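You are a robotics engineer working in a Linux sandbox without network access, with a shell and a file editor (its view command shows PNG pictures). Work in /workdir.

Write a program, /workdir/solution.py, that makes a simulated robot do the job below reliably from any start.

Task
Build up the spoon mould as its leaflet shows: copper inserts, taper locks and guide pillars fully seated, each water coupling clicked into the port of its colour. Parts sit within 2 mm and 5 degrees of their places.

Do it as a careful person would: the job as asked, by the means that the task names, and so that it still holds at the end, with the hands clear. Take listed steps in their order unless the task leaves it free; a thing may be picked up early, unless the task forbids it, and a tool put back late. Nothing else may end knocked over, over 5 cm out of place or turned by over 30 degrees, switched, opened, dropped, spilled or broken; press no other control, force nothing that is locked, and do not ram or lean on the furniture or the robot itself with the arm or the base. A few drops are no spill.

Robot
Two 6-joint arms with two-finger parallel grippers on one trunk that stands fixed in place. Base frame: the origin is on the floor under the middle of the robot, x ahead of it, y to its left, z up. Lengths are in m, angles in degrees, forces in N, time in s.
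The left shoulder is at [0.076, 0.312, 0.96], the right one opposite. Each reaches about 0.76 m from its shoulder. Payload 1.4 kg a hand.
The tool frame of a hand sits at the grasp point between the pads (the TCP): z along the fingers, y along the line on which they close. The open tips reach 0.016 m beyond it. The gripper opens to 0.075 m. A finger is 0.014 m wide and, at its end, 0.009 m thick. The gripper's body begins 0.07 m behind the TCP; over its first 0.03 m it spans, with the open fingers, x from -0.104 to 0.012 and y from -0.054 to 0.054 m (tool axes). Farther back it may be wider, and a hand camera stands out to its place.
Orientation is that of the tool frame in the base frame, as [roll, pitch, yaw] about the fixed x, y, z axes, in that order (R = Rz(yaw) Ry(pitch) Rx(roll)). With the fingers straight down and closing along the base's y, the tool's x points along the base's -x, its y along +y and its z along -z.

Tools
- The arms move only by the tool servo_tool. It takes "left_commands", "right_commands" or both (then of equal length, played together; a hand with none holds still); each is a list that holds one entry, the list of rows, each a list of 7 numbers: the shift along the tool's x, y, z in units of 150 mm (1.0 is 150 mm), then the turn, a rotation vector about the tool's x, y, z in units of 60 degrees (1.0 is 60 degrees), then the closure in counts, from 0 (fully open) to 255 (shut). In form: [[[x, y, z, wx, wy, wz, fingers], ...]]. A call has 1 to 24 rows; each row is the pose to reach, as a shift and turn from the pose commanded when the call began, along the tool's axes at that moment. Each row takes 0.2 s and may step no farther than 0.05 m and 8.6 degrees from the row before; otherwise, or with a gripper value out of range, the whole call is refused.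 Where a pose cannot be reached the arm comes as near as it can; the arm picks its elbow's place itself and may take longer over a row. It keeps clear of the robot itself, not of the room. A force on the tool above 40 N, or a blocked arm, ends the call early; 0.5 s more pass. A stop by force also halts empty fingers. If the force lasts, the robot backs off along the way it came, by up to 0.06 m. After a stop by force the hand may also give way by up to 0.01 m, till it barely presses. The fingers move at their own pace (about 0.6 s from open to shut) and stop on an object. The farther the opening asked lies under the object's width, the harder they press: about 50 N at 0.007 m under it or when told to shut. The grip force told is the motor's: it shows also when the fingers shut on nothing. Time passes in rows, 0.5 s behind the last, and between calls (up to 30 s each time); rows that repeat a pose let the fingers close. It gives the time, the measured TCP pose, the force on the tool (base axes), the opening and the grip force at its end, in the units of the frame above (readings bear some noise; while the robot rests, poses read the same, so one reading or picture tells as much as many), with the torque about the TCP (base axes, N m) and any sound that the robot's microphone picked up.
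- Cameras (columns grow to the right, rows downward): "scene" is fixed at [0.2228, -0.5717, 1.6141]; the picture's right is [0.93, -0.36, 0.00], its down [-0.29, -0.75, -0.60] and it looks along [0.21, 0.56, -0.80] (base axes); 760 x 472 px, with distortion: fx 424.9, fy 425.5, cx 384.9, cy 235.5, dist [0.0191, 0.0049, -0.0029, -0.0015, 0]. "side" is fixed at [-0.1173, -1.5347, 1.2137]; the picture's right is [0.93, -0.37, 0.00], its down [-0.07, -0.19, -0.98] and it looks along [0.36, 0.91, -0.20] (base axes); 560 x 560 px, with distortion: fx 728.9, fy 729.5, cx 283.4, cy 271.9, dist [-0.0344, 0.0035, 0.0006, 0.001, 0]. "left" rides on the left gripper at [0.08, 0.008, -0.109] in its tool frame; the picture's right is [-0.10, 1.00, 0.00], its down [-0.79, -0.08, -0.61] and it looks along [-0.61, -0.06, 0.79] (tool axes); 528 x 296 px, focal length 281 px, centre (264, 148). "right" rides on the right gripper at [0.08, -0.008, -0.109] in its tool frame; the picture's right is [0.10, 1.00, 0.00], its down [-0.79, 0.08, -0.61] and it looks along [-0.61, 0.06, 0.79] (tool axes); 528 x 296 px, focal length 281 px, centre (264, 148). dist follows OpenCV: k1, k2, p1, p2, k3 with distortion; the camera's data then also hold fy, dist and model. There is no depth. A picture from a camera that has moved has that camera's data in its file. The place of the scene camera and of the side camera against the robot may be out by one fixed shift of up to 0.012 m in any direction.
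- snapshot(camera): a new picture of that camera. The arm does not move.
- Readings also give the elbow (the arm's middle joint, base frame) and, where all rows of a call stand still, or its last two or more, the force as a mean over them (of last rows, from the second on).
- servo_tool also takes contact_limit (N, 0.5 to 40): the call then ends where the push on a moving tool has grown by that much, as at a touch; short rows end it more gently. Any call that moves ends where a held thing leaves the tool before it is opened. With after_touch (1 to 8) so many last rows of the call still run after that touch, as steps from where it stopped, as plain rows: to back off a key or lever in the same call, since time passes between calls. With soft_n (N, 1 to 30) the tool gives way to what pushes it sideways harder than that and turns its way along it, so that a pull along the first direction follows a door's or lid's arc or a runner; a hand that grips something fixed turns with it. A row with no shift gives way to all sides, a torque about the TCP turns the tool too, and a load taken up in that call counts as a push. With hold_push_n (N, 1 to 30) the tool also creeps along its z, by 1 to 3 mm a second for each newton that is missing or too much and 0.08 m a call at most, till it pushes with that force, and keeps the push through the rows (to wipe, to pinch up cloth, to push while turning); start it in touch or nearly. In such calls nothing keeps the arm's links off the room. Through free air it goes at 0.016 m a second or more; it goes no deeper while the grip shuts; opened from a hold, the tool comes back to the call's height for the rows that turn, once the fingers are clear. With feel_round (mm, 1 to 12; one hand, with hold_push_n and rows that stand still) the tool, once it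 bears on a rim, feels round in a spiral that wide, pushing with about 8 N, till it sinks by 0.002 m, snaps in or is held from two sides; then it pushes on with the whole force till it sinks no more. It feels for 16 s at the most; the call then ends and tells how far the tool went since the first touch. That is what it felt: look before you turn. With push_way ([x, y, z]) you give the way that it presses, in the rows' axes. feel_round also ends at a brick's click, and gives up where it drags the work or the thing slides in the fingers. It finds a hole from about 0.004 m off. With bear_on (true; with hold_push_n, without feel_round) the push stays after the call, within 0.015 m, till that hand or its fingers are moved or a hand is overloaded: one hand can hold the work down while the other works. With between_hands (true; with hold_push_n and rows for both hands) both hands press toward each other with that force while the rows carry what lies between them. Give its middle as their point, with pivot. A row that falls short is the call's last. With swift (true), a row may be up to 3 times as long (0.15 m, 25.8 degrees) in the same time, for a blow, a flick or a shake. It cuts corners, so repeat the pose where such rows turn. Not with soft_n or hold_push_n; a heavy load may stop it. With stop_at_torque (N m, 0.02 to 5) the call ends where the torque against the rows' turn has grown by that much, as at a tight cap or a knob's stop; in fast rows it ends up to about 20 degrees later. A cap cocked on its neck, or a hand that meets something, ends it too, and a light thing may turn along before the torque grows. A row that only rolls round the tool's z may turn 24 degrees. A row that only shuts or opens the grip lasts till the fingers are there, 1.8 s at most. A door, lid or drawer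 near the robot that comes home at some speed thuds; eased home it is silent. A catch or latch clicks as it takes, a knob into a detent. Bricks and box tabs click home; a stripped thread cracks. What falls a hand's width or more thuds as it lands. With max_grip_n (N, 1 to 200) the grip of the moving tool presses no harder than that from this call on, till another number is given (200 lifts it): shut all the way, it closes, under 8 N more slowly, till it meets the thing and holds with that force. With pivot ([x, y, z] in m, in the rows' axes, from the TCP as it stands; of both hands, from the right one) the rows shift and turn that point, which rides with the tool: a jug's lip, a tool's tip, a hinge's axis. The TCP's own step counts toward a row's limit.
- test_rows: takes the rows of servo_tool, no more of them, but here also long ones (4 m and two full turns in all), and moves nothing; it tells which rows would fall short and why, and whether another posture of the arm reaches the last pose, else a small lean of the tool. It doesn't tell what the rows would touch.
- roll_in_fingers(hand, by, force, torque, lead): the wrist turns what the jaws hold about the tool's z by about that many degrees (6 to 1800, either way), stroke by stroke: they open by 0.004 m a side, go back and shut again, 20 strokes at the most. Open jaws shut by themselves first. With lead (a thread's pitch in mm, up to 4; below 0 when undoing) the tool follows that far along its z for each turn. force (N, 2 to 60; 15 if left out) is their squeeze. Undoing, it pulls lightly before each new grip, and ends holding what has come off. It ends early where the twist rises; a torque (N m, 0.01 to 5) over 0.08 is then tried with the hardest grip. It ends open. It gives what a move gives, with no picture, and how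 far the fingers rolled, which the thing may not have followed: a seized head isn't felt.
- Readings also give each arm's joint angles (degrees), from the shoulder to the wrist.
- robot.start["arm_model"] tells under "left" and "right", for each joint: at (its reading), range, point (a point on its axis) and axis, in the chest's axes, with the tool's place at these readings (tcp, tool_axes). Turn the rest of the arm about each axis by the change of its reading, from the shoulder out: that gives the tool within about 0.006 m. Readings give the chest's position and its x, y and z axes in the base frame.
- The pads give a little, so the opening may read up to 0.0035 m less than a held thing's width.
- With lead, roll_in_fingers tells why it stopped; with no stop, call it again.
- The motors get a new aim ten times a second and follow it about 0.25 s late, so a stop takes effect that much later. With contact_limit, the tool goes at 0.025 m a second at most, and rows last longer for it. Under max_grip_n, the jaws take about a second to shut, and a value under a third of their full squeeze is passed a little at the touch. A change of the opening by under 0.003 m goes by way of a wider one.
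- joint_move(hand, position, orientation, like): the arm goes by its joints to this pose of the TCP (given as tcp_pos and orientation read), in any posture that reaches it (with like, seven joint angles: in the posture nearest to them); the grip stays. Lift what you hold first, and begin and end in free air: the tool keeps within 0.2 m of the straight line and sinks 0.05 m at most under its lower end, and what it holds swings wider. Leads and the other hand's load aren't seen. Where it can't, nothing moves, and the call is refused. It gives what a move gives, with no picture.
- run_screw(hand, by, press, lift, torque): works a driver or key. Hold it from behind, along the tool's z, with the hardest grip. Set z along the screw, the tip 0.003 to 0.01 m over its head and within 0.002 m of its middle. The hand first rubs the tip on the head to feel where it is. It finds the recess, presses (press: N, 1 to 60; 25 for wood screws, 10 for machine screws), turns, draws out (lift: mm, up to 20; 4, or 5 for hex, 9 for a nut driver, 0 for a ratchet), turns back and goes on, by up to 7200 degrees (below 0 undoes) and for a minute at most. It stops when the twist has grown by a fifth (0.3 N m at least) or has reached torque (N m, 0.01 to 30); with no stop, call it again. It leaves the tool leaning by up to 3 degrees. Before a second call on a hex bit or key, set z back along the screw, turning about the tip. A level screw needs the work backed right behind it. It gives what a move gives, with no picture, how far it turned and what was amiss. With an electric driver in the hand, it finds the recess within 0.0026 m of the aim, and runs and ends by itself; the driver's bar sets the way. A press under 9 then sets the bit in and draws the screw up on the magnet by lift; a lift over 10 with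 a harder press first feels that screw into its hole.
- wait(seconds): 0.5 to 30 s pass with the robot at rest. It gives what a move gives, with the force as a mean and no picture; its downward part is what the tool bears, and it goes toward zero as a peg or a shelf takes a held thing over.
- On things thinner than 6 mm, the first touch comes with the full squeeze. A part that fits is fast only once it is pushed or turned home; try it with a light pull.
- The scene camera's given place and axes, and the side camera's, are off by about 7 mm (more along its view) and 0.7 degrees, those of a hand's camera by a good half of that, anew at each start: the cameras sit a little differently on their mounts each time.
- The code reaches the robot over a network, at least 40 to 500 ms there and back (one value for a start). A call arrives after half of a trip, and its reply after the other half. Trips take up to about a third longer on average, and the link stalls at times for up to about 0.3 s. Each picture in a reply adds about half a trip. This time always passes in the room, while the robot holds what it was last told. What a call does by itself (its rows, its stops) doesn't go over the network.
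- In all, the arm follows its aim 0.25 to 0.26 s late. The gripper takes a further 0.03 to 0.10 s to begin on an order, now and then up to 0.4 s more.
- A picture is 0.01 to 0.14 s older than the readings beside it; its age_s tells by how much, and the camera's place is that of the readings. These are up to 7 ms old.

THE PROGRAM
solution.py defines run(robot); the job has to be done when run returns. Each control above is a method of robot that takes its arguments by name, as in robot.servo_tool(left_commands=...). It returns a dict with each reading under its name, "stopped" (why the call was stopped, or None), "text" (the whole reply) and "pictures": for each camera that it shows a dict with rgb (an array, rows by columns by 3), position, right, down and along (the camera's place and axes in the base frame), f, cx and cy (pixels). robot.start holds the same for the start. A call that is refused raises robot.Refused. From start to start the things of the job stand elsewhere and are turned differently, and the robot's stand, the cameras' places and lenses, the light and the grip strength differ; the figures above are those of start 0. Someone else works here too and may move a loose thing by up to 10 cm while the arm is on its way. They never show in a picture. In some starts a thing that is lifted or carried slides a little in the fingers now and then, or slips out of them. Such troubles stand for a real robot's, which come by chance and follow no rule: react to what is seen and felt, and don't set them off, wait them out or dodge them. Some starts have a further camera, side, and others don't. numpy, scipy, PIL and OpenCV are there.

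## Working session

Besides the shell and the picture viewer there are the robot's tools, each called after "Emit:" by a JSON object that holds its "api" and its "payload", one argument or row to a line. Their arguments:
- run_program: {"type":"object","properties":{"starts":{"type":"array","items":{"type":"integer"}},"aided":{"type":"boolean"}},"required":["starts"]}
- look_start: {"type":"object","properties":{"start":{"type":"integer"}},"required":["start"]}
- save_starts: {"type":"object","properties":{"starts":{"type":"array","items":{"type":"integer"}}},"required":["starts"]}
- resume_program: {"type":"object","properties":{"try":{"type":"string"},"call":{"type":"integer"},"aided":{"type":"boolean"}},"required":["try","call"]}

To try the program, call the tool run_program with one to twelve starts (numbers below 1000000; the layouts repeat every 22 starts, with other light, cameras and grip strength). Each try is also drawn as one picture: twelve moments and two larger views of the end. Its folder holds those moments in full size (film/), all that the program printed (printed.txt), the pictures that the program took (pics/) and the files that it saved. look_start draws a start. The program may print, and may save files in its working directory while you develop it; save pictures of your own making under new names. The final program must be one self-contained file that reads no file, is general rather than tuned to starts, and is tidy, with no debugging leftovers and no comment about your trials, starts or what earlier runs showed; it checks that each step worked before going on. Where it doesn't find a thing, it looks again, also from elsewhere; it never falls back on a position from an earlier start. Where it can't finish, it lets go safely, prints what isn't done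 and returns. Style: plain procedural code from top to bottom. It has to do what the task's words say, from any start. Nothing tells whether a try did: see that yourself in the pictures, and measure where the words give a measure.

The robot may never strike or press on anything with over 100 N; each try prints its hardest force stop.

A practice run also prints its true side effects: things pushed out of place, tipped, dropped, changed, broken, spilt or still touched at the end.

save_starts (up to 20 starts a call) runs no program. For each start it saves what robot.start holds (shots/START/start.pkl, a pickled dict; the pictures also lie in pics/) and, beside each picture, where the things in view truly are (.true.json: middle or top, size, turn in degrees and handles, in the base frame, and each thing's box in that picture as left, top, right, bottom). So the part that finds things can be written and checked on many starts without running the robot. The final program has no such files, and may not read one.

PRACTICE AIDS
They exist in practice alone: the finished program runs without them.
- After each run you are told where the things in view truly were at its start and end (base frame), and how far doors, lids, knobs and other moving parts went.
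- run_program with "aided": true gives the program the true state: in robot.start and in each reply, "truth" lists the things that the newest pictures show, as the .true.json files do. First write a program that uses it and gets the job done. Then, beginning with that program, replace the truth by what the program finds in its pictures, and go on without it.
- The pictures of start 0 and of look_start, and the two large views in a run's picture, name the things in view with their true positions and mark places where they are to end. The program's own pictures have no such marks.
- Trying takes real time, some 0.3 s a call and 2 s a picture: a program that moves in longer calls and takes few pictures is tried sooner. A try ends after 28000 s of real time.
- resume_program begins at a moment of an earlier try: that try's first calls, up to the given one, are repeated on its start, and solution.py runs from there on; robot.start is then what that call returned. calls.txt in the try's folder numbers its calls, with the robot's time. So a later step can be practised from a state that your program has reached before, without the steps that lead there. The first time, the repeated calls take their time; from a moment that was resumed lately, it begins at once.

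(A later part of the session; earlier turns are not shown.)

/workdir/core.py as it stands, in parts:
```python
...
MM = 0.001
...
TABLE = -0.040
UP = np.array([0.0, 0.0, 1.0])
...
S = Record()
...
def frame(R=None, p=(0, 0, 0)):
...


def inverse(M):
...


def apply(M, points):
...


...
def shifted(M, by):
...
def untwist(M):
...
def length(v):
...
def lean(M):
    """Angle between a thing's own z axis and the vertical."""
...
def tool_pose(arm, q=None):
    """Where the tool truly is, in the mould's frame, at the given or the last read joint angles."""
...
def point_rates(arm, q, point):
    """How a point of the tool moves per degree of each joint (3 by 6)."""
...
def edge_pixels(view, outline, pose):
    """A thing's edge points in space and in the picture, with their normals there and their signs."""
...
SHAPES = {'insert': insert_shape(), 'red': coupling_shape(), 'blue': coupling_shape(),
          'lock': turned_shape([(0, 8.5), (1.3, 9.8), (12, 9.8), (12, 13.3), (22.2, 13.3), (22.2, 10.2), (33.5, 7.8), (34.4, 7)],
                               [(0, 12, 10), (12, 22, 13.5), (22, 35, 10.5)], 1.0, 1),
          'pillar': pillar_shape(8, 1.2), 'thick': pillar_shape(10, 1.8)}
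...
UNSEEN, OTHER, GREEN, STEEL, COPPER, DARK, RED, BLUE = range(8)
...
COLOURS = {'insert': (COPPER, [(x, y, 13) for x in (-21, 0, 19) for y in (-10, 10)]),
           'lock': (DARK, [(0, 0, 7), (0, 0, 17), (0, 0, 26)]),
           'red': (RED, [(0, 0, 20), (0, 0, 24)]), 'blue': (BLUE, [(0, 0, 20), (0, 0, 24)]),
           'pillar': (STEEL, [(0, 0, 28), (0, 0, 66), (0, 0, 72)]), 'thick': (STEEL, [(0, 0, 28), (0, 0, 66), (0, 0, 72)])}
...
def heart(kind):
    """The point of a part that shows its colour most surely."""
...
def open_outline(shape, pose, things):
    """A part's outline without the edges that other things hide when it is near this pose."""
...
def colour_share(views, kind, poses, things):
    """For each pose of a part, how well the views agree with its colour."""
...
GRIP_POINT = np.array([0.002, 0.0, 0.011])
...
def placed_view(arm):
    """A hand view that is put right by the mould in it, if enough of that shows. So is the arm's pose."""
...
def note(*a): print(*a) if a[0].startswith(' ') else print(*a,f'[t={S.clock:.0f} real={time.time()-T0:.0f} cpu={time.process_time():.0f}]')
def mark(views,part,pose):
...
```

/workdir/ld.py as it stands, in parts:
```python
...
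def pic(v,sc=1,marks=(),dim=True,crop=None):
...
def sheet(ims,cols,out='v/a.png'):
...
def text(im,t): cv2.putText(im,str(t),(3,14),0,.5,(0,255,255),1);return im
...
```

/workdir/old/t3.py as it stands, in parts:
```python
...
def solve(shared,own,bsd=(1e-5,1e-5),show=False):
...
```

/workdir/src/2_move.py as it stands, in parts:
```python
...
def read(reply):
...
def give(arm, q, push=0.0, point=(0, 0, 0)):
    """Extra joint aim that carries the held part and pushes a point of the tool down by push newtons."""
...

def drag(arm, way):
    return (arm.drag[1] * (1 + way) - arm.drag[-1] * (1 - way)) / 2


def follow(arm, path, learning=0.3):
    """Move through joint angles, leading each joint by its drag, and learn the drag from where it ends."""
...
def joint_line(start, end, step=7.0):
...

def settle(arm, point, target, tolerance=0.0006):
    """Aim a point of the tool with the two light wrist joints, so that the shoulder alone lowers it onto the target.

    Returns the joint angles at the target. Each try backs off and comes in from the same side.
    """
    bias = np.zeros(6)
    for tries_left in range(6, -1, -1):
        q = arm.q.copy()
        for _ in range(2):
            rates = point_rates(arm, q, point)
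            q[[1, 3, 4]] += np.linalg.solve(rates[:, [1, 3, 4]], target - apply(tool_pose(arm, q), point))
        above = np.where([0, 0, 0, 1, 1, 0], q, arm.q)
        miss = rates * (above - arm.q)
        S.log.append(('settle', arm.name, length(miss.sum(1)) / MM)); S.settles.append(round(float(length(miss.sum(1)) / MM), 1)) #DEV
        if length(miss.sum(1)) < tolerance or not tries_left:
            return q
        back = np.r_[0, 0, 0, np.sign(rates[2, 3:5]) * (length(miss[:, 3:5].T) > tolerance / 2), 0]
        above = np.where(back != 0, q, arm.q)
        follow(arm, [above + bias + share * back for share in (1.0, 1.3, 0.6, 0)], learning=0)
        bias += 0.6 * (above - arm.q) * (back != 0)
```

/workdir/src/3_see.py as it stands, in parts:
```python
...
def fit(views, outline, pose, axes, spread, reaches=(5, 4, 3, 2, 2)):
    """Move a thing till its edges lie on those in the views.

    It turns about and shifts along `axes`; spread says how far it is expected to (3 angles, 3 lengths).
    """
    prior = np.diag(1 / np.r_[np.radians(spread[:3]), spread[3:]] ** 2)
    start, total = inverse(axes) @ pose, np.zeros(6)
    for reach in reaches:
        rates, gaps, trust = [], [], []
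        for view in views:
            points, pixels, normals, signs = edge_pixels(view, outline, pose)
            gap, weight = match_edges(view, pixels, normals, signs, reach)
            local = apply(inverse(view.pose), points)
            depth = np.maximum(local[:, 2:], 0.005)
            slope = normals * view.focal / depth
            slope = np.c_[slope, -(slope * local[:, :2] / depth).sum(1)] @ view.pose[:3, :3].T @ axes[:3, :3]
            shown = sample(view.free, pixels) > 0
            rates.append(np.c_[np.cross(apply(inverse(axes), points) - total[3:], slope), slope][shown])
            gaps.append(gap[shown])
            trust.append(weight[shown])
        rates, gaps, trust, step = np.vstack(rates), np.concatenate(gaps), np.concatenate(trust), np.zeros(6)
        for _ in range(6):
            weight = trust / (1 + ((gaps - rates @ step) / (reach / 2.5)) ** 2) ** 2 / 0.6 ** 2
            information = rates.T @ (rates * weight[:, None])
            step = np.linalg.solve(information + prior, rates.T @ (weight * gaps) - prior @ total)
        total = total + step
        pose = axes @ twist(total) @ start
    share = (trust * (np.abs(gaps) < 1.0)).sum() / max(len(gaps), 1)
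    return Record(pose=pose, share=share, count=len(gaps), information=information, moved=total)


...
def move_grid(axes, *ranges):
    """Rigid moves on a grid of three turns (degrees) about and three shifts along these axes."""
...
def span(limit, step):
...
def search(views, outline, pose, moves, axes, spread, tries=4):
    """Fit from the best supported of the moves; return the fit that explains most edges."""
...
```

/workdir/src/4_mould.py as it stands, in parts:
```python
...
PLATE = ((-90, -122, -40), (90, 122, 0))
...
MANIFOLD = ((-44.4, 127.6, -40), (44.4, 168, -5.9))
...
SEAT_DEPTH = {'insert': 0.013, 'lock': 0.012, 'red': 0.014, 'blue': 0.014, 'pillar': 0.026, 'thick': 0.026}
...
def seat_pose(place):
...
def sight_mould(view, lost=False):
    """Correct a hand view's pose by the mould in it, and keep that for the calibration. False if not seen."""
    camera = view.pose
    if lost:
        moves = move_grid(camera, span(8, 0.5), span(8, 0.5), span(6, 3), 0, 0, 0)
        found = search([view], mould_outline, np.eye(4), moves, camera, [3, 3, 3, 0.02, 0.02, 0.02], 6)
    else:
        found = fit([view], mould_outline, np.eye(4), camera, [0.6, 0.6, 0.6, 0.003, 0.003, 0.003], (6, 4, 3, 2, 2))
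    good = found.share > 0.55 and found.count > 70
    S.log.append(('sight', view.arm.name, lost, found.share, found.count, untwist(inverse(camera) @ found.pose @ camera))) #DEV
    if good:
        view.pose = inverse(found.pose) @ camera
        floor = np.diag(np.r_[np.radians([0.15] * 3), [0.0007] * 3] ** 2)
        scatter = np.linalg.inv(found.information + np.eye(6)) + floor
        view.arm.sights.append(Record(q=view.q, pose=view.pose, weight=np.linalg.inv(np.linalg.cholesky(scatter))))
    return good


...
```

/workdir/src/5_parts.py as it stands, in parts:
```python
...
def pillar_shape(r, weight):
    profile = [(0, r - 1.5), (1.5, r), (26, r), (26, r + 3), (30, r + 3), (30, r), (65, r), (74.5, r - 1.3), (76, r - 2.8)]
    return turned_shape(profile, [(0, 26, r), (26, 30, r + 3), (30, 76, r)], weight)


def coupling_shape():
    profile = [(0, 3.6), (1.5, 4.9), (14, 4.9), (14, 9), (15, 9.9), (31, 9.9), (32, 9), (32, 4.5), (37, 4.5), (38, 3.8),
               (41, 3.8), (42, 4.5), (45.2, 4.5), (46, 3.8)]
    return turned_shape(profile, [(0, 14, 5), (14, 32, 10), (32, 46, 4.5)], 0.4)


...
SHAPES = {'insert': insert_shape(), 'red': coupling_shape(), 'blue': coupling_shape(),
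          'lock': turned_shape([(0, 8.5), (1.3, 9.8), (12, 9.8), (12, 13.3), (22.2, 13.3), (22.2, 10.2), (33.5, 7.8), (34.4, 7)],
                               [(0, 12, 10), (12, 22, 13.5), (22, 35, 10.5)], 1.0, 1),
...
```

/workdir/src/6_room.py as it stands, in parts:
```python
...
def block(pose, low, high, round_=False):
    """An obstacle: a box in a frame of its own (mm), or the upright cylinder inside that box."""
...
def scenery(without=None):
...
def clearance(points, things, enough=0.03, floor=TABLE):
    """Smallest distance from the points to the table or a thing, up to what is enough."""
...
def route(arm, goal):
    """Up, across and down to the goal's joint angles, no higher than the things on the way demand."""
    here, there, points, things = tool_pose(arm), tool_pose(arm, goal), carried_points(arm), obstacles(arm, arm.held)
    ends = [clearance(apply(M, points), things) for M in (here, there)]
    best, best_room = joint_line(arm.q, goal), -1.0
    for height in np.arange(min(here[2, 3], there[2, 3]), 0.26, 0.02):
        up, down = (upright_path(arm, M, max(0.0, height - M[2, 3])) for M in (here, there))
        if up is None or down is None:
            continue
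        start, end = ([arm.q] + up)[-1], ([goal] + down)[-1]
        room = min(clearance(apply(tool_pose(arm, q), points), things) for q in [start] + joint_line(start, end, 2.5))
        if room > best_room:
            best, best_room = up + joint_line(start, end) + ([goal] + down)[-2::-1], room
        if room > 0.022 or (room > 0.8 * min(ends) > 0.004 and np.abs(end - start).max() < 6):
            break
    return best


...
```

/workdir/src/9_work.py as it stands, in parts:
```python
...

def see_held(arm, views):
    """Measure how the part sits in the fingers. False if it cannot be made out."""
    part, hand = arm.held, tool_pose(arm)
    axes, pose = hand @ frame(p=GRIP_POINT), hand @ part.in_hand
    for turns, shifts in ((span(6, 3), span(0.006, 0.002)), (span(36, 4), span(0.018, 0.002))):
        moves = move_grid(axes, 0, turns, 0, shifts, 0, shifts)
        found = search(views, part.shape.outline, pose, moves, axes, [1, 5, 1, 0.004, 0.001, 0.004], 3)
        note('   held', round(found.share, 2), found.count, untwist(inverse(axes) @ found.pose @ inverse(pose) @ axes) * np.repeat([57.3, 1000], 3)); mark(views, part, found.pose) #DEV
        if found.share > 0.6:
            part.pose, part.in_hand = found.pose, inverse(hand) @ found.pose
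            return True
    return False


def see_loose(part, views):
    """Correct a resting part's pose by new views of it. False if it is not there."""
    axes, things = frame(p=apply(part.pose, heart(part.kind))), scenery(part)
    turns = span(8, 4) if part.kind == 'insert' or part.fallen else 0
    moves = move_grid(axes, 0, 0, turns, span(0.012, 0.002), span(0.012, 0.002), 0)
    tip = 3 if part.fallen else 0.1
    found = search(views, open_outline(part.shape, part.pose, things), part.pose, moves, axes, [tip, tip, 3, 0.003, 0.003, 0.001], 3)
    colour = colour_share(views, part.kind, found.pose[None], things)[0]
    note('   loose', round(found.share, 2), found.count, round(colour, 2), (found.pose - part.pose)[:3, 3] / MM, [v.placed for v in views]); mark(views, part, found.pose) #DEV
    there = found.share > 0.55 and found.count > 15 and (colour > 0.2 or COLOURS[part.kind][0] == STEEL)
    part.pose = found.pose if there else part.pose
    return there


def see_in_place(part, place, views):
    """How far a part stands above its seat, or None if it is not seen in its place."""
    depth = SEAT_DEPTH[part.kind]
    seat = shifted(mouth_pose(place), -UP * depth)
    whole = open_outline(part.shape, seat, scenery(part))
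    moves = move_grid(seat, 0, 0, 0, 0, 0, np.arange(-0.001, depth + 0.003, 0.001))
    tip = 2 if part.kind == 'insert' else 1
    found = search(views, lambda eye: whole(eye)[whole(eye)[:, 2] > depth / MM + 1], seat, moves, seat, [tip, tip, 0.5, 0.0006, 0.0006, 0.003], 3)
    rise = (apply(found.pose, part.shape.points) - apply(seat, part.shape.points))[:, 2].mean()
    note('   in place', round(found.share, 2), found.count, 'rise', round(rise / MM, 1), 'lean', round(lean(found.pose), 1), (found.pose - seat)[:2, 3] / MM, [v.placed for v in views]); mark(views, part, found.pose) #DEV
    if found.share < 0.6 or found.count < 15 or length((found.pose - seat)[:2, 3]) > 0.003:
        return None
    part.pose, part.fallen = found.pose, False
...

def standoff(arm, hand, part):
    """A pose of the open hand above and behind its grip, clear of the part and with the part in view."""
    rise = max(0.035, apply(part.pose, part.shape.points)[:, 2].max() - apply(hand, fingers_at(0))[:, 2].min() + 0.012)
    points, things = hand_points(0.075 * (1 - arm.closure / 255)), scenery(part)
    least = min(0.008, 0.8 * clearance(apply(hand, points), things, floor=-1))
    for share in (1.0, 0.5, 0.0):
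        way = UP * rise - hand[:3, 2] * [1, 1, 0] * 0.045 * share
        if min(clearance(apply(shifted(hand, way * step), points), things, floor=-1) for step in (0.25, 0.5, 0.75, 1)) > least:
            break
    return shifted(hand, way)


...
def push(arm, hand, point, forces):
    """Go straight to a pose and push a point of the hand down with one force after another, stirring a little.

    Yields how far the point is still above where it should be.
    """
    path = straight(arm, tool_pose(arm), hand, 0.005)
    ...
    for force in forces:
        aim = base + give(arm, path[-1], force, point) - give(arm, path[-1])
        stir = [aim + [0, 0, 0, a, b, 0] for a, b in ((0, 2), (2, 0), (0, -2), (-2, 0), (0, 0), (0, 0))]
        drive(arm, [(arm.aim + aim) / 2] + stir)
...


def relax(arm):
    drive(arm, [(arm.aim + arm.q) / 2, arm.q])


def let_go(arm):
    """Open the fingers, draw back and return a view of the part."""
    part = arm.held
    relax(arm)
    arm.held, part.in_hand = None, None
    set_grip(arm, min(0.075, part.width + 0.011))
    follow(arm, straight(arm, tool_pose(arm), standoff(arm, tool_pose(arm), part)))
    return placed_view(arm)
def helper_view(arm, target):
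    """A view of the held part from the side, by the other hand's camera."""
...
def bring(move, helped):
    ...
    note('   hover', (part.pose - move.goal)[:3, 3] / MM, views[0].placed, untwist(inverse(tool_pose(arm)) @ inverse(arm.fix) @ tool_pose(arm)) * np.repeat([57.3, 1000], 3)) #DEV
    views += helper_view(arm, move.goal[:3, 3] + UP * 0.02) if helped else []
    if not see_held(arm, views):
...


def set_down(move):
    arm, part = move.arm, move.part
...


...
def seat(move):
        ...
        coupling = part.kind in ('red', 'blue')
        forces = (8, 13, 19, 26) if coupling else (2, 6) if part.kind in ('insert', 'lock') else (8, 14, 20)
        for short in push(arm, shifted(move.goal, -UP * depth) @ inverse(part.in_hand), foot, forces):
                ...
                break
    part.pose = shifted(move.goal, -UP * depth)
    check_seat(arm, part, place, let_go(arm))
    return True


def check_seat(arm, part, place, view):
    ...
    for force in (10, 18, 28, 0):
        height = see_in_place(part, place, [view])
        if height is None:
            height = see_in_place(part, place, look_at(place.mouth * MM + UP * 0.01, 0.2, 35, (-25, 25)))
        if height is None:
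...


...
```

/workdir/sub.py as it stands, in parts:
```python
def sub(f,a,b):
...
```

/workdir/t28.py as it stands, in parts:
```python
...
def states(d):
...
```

```bash
cd /workdir; python - <<'E'
from sub import sub
# shapes
sub('5_parts.py',"(30, r), (65, r), (74.5, r - 1.3)","(30, r), (68, r), (74.5, r - 1.3)")
sub('5_parts.py',"(14, 9), (15, 9.9), (31, 9.9), (32, 9), (32, 4.5), (37, 4.5), (38, 3.8),\n               (41, 3.8), (42, 4.5), (45.2, 4.5), (46, 3.8)]","(14, 8.8), (15, 9.4), (31, 9.4), (32, 8.7), (32, 4.3), (37, 4.3), (38, 3.6),\n               (41, 3.6), (42, 4.3), (45.2, 4.3), (46, 3.8)]")
sub('5_parts.py',"(12, 13.3), (22.2, 13.3), (22.2, 10.2), (33.5, 7.8), (34.4, 7)]","(12, 12.9), (22.5, 12.9), (22.5, 10), (33.5, 7.7), (34.5, 7)]")
# fits: errors are shared between the points of one view
sub('3_see.py',"            trust.append(weight[shown])\n","            trust.append(weight[shown])\n            worth.append(weight[shown] / (1 + shown.sum() / 40))\n")
sub('3_see.py',"rates, gaps, trust = [], [], []","rates, gaps, trust, worth = [], [], [], []")
sub('3_see.py',"rates, gaps, trust, step = np.vstack(rates), np.concatenate(gaps), np.concatenate(trust), np.zeros(6)","(rates, gaps, trust, worth), step = map(np.concatenate, (rates, gaps, trust, worth)), np.zeros(6)")
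sub('3_see.py',"weight = trust / (1 +","weight = worth / (1 +")
sub('4_mould.py',"good = found.share > 0.55 and found.count > 70","good = found.share > 0.55 and found.count > 70 or found.share > 0.7 and found.count > 35 and not lost")
# settle
src=open('src/2_move.py').read()
sub('2_move.py',src[src.index('def settle'):],'''def settle(arm, point, target):
    """Aim a point of the tool with the two light wrist joints, so that the shoulder alone lowers it onto the target.

    Returns the joint angles at the target. Each try backs off and comes in from the same side.
    """
    bias, tries = np.zeros(6), np.zeros(6)
    side = np.r_[0, 0, 0, np.sign(point_rates(arm, arm.q, point)[2, 3:5]), 0]
    for tolerance in np.r_[np.linspace(0.6, 1.3, 10) * MM, math.inf]:
        q = arm.q.copy()
        for _ in range(2):
            rates = point_rates(arm, q, point)
            q[[1, 3, 4]] += np.linalg.solve(rates[:, [1, 3, 4]], target - apply(tool_pose(arm, q), point))
        miss = rates * np.where(side != 0, q - arm.q, 0)
        S.log.append(('settle', arm.name, length(miss.sum(1)) / MM)); S.settles.append(round(float(length(miss.sum(1)) / MM), 1)) #DEV
        if length(miss.sum(1)) < tolerance:
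            return q
        moves = length(miss.T) > tolerance / 2
        above = np.where(moves, q, arm.q)
        follow(arm, [above + moves * (bias + share * side) for share in (1.0, 1.3, 0.6, 0)], learning=0)
        tries += moves
        bias += moves * (above - arm.q) / (tries + 0.3)


''')
# route
sub('6_room.py',"    best, best_room = joint_line(arm.q, goal), -1.0\n","    best, best_room = joint_line(arm.q, goal), -1.0\n    floor = TABLE + 0.062 * (length((there - here)[:2, 3]) > 0.06)\n")
sub('6_room.py',"clearance(apply(tool_pose(arm, q), points), things) for q in [start]","clearance(apply(tool_pose(arm, q), points), things, floor=floor) for q in [start]")
src=open('src/9_work.py').read()
sub('9_work.py',src[src.index('def see_held'):src.index('def standoff')],'''def see_held(arm, views):
    """Fits of the held part: as it sat in the fingers, and as it sits if it has slid."""
    part, hand = arm.held, tool_pose(arm)
    axes, pose = hand @ frame(p=GRIP_POINT), hand @ part.in_hand
    outline = open_outline(part.shape, pose, [block(np.eye(4), *box) for box in (PLATE, MANIFOLD)])
    moves = move_grid(axes, 0, 0, 0, span(0.002, 0.002), 0, span(0.002, 0.002))
    steady = search(views, outline, pose, moves, axes, [0.4, 0.4 * len(views) ** 2, 0.4, 0.0015, 0.001, 0.0015], 2)
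    moves = move_grid(axes, 0, span(36, 4), 0, span(0.018, 0.002), 0, span(0.018, 0.002))
    slid = search(views, outline, pose, moves, axes, [1, 3, 1, 0.003, 0.001, 0.003], 3)
    note('   held', *[x for f in (steady, slid) for x in (round(f.share, 2), f.count, untwist(inverse(axes) @ f.pose @ inverse(pose) @ axes) * np.repeat([57.3, 1000], 3))]); mark(views, part, steady.pose) #DEV
    steady.slid, slid.slid = False, True
    return slid if slid.share > steady.share + 0.15 and slid.count > 0.6 * steady.count else steady


def see_loose(part, views):
    """Correct a resting part's pose by new views of it. False if it is not there."""
    axes, outline = frame(p=apply(part.pose, heart(part.kind))), open_outline(part.shape, part.pose, scenery(part))
    tip, turns = 2 if part.fallen else 0.1, span(8, 4) if part.kind == 'insert' or part.fallen else 0
    spread = [tip, tip, 2, 0.0015, 0.0015, 0.0007 if views[0].placed else 0.0015]
    steady = fit(views, outline, part.pose, axes, spread, (6, 4, 3, 2, 2))
    moved = search(views, outline, part.pose, move_grid(axes, 0, 0, turns, span(0.012, 0.002), span(0.012, 0.002), 0), axes, spread, 3)
    found = moved if moved.share > steady.share + 0.15 else steady
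    colour = colour_share(views, part.kind, found.pose[None], scenery(part))[0]
    note('   loose', round(steady.share, 2), round(moved.share, 2), found.count, round(colour, 2), (found.pose - part.pose)[:3, 3] / MM, [v.placed for v in views]); mark(views, part, found.pose) #DEV
    there = found.share > 0.55 and found.count > 15 and (colour > 0.2 or COLOURS[part.kind][0] == STEEL)
    part.pose = found.pose if there else part.pose
    return there


def see_in_place(part, place, views):
    """How far a part stands above its seat, or None if it is not seen in its place."""
    depth, seat = SEAT_DEPTH[part.kind], seat_pose(place)
    whole = open_outline(part.shape, seat, scenery(part))
    moves = move_grid(seat, 0, 0, 0, 0, 0, np.arange(-0.001, depth + 0.003, 0.001))
    tip = 1.5 if part.kind == 'insert' else 0.3
    found = search(views, lambda eye: whole(eye)[whole(eye)[:, 2] > depth / MM - 0.1], seat, moves, seat, [tip, tip, 0.3, 0.0003, 0.0003, 0.003], 3)
    rise = (apply(found.pose, part.shape.points) - apply(seat, part.shape.points))[:, 2].mean()
    note('   in place', round(found.share, 2), found.count, 'rise', round(rise / MM, 1), 'lean', round(lean(found.pose), 1), (found.pose - seat)[:2, 3] / MM, [v.placed for v in views]); mark(views, part, found.pose) #DEV
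    if found.share < 0.6 or found.count < 15 or length((found.pose - seat)[:2, 3]) > 0.003:
        return None
    part.pose, part.fallen = found.pose, False
    return rise


''')
sub('9_work.py',"""        aim = base + give(arm, path[-1], force, point) - give(arm, path[-1])
""","""        force = min(force, most_push(arm, path[-1], point))
        aim = base + give(arm, path[-1], force, point) - give(arm, path[-1])
""")
sub('2_move.py',"def drag(arm, way):",'''def most_push(arm, q, point):
    """The hardest push down that keeps the aim so near to the tool that the robot does not take it for blocked."""
    return 10 * 0.12 / length(point_rates(arm, q, (0, 0, 0)) @ (give(arm, q, 10, point) - give(arm, q)))


def drag(arm, way):''')
src=open('src/9_work.py').read()
sub('9_work.py',src[src.index("    views += helper_view(arm, move.goal"):src.index("def set_down")],'''    found = see_held(arm, views)
    if helped or found.slid or found.share < 0.55:
        found = see_held(arm, views + helper_view(arm, move.goal[:3, 3] + UP * 0.02))
    if found.share < 0.45:
        raise RuntimeError('the part is not seen in the fingers')
    part.pose, part.in_hand = found.pose, inverse(tool_pose(arm)) @ found.pose
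    change = untwist(inverse(planned) @ part.in_hand)
    return length(change[:2]) < math.radians(3.5) and length(change[3:]) < 0.006


''')
sub('9_work.py',"(2, 6) if part.kind in ('insert', 'lock') else (8, 14, 20)","(3, 7)")
sub('9_work.py',"""    part.pose = shifted(move.goal, -UP * depth)
    check_seat""","""    relax(arm)
    if depth > 0.004 and 'snap' not in S.heard:
        view = placed_view(arm)
        found = see_held(arm, [view])
        note('   inside', found.pose[:3, 3] / MM - place.mouth, view.placed) #DEV
        if view.placed and found.share > 0.55 and found.pose[2, 3] > move.goal[2, 3] - 0.001:
            place.misses += 1
            rise(arm, 0.03)
            return False
    part.pose = shifted(move.goal, -UP * depth)
    check_seat""")
sub('9_work.py',"        height = see_in_place(part, place, [view])\n        if height is None:\n","        height = see_in_place(part, place, [view]) if view.placed else None\n        if height is None or 0.0014 < height < 0.003:\n")
E
./mk.sh; cat > t30.py <<'E'
from t28 import *
for d in ('017:1','017:2','017:9'):
    st=states(d);full=[p.part for p in S.places];S.log=[];n=0
    for i,(v,s) in enumerate(zip(S.views,st)):
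        if i<14: continue
        check=sum(s)>sum(st[i-1])
        for p,f,on in zip(S.places,full,st[i-1]): p.part=f if on else None
        was=v.placed
        if check or not was:
            v.placed=sight_mould(v)
            if not was: print('unplaced',i,v.placed,round(S.log[-1][3],2),S.log[-1][4],S.log[-1][5]*np.repeat([57.3,1000],3))
        if check:
            p=S.places[sum(s)-1];keep=S.parts;S.parts=[];print(p.kind,end='');see_in_place(full[sum(s)-1],p,[v]);S.parts=keep
E
python t30.py
```

```text
insert   in place 0.91 90 rise -1.6 lean 0.1 [-0.01  0.05] [True]
insert   in place 0.84 98 rise 0.3 lean 1.7 [ 0.03 -0.  ] [True]
insert   in place 0.94 95 rise -0.3 lean 0.8 [ 0.06 -0.06] [True]
insert   in place 0.87 98 rise 1.7 lean 2.5 [ 0.15 -0.02] [True]
unplaced 33 False 0.73 9 [ 0.08 -0.1   0.04  1.05  0.56 -2.64]
lock   in place 0.94 54 rise -0.2 lean 0.0 [ 0.1  -0.08] [True]
unplaced 36 False 1.0 8 [-0.15  0.1   0.11  0.32 -0.44  2.98]
lock   in place 0.9 56 rise 0.2 lean 0.0 [-0.08 -0.  ] [True]
unplaced 39 True 0.95 43 [-0.04  0.06  0.19  0.13  1.35  1.41]
red   in place 0.81 66 rise -0.5 lean 0.1 [ 0.11 -0.11] [True]
unplaced 42 False 0.97 31 [ 0.27 -0.14 -0.13 -0.4   2.82  0.56]
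blue   in place 0.83 64 rise -1.1 lean 0.1 [-0.18  0.24] [True]
unplaced 45 True 0.8 69 [ 0.15  0.1   0.31 -0.11  0.46  0.06]
unplaced 46 False 0.24 30 [ 0.02 -0.02 -0.11  0.4  -0.49  0.55]
unplaced 47 False 0.22 68 [ 0.21 -0.1   0.08 -0.6   1.8  -2.1 ]
unplaced 48 False 0.34 30 [-0.05  0.12  0.11 -0.23 -1.42 -1.21]
unplaced 49 False 0.32 23 [ 0.14  0.06 -0.06 -0.17 -0.39 -0.31]
unplaced 51 False 0.0 3 [ 0.  0. -0.  0. -0.  0.]
unplaced 52 False 0.41 43 [ 0.43  0.06  0.65  2.44 -2.82  4.45]
unplaced 53 False 0.24 25 [-0.13  0.01  0.17 -0.29  0.28  0.24]
unplaced 54 False 0.24 102 [ 0.02  0.07  0.02  1.02 -0.38  0.17]
pillar   in place 0.88 78 rise 0.4 lean 0.0 [0.07 0.08] [True]
unplaced 58 True 0.97 38 [-0.22  0.    0.17  1.73 -0.12  0.18]
unplaced 59 False 0.48 78 [-0.23 -0.17  0.25  1.43  0.33 -2.29]
unplaced 60 True 0.88 70 [-0.57  0.13  0.11  2.01  1.08  1.43]
unplaced 61 False 0.28 95 [ 0.01 -0.06  0.16  2.04 -1.3   3.6 ]
unplaced 62 True 0.9 67 [-0.42 -0.08  0.17  0.3   1.13  1.45]
unplaced 63 True 0.89 104 [-0.62  0.13  0.22  1.5   1.58  0.61]
unplaced 64 True 0.87 165 [-0.39 -0.13 -0.15  0.24  1.28  1.32]
pillar   in place 0.76 72 rise -0.2 lean 0.1 [-0.04  0.12] [True]
unplaced 70 True 0.83 182 [-0.42 -0.02  0.03  1.37  0.88  1.35]
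unplaced 71 True 0.86 183 [-0.33  0.   -0.08 -0.61  0.33  3.29]
pillar   in place 0.71 74 rise 0.5 lean 0.1 [0.07 0.01] [True]
thick   in place 0.75 81 rise 0.7 lean 0.1 [ 0.01 -0.05] [True]
insert   in place 0.82 64 rise -0.4 lean 0.7 [-0.1   0.02] [True]
insert   in place 0.69 60 rise 0.5 lean 2.5 [-0.1  -0.03] [True]
insert   in place 0.78 98 rise 2.1 lean 1.9 [ 0.14 -0.02] [True]
insert   in place 0.88 98 rise 0.0 lean 0.6 [ 0.01 -0.01] [True]
lock   in place 0.95 52 rise 0.5 lean 0.1 [0.1  0.21] [True]
lock   in place 0.95 55 rise 0.7 lean 0.1 [-0.    0.19] [True]
red   in place 0.68 79 rise -0.6 lean 0.1 [-0.14 -0.03] [True]
unplaced 39 True 0.85 70 [-0.08  0.19 -0.01 -0.07  1.14 -0.11]
blue   in place 0.82 64 rise 0.4 lean 0.1 [-0.22  0.21] [True]
unplaced 42 True 0.73 101 [-0.4  -0.04 -0.1  -1.62  1.38  0.68]
pillar   in place 0.93 79 rise 0.6 lean 0.0 [ 0.08 -0.01] [True]
unplaced 46 True 0.86 91 [-0.67 -0.03  0.04  1.16  0.01  0.6 ]
pillar   in place 0.87 74 rise 0.5 lean 0.0 [0.02 0.03] [True]
unplaced 48 True 0.73 160 [-0.57  0.28 -0.04  1.09  0.48  1.03]
unplaced 49 True 0.79 143 [-0.48  0.42  0.22 -0.9   0.82 -0.97]
pillar   in place 0.77 75 rise 0.4 lean 0.1 [-0.13  0.11] [True]
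thick   in place 0.83 81 rise 1.5 lean 0.3 [0.12 0.17] [True]
insert   in place 0.91 98 rise -0.4 lean 0.8 [-0.18 -0.04] [True]
insert   in place 0.86 98 rise 0.3 lean 1.5 [-0.1   0.04] [True]
unplaced 21 False 0.8 5 [-0.07  0.02 -0.08 -0.69  0.56  0.72]
insert   in place 0.94 98 rise 0.1 lean 0.7 [0.1  0.33] [True]
insert   in place 0.94 98 rise 0.2 lean 0.6 [ 0.07 -0.27] [True]
lock   in place 0.89 51 rise 0.6 lean 0.1 [0.06 0.37] [True]
lock   in place 0.89 56 rise 0.4 lean 0.0 [-0.04  0.1 ] [True]
unplaced 35 False 1.0 26 [0.45 0.03 0.2  0.3  0.48 0.37]
red   in place 0.86 63 rise 1.7 lean 0.1 [0.07 0.09] [True]
unplaced 38 True 0.93 48 [ 0.04  0.17 -0.25  0.01  0.95  1.43]
blue   in place 0.77 63 rise 1.6 lean 0.1 [-0.17  0.1 ] [True]
unplaced 41 False 0.96 26 [-0.11 -0.17 -0.17 -0.94  0.32  0.62]
pillar   in place 0.9 76 rise 0.4 lean 0.2 [0.35 0.04] [True]
pillar   in place 0.82 73 rise 0.3 lean 0.1 [0.08 0.06] [True]
pillar   in place 0.72 78 rise -0.1 lean 0.1 [0.11 0.1 ] [True]
unplaced 50 False 0.0 0 [-0. -0.  0. -0.  0.  0.]
thick   in place 0.93 82 rise 0.1 lean 0.1 [-0.08 -0.14] [True]
```

```bash
cd /workdir; cat > t31.py <<'E'
from t28 import *
ims=[]
for d,idx in (('017:1',[32,47,54]),('017:2',[26,55]),('017:9',[37])):
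    st=states(d);full=[p.part for p in S.places];S.log=[];n=0
    for i in idx:
        v,s=S.views[i],st[i];check=sum(s)>sum(st[i-1])
        for p,f,on in zip(S.places,full,st[i-1]): p.part=f if on else None
        v.placed=sight_mould(v);m=[(edge_pixels(v,mould_outline,np.eye(4))[1],(255,255,0))]
        if check:
            p=S.places[sum(s)-1];m.append((edge_pixels(v,SHAPES[p.kind].outline,seat_pose(p))[1],(255,0,0)))
        ims.append(text(pic(v,2.4,m,dim=False,crop=((264,100),900,470)),f'{d} {i}'))
sheet(ims,2)
E
python t31.py
```

```text
(no output)
```

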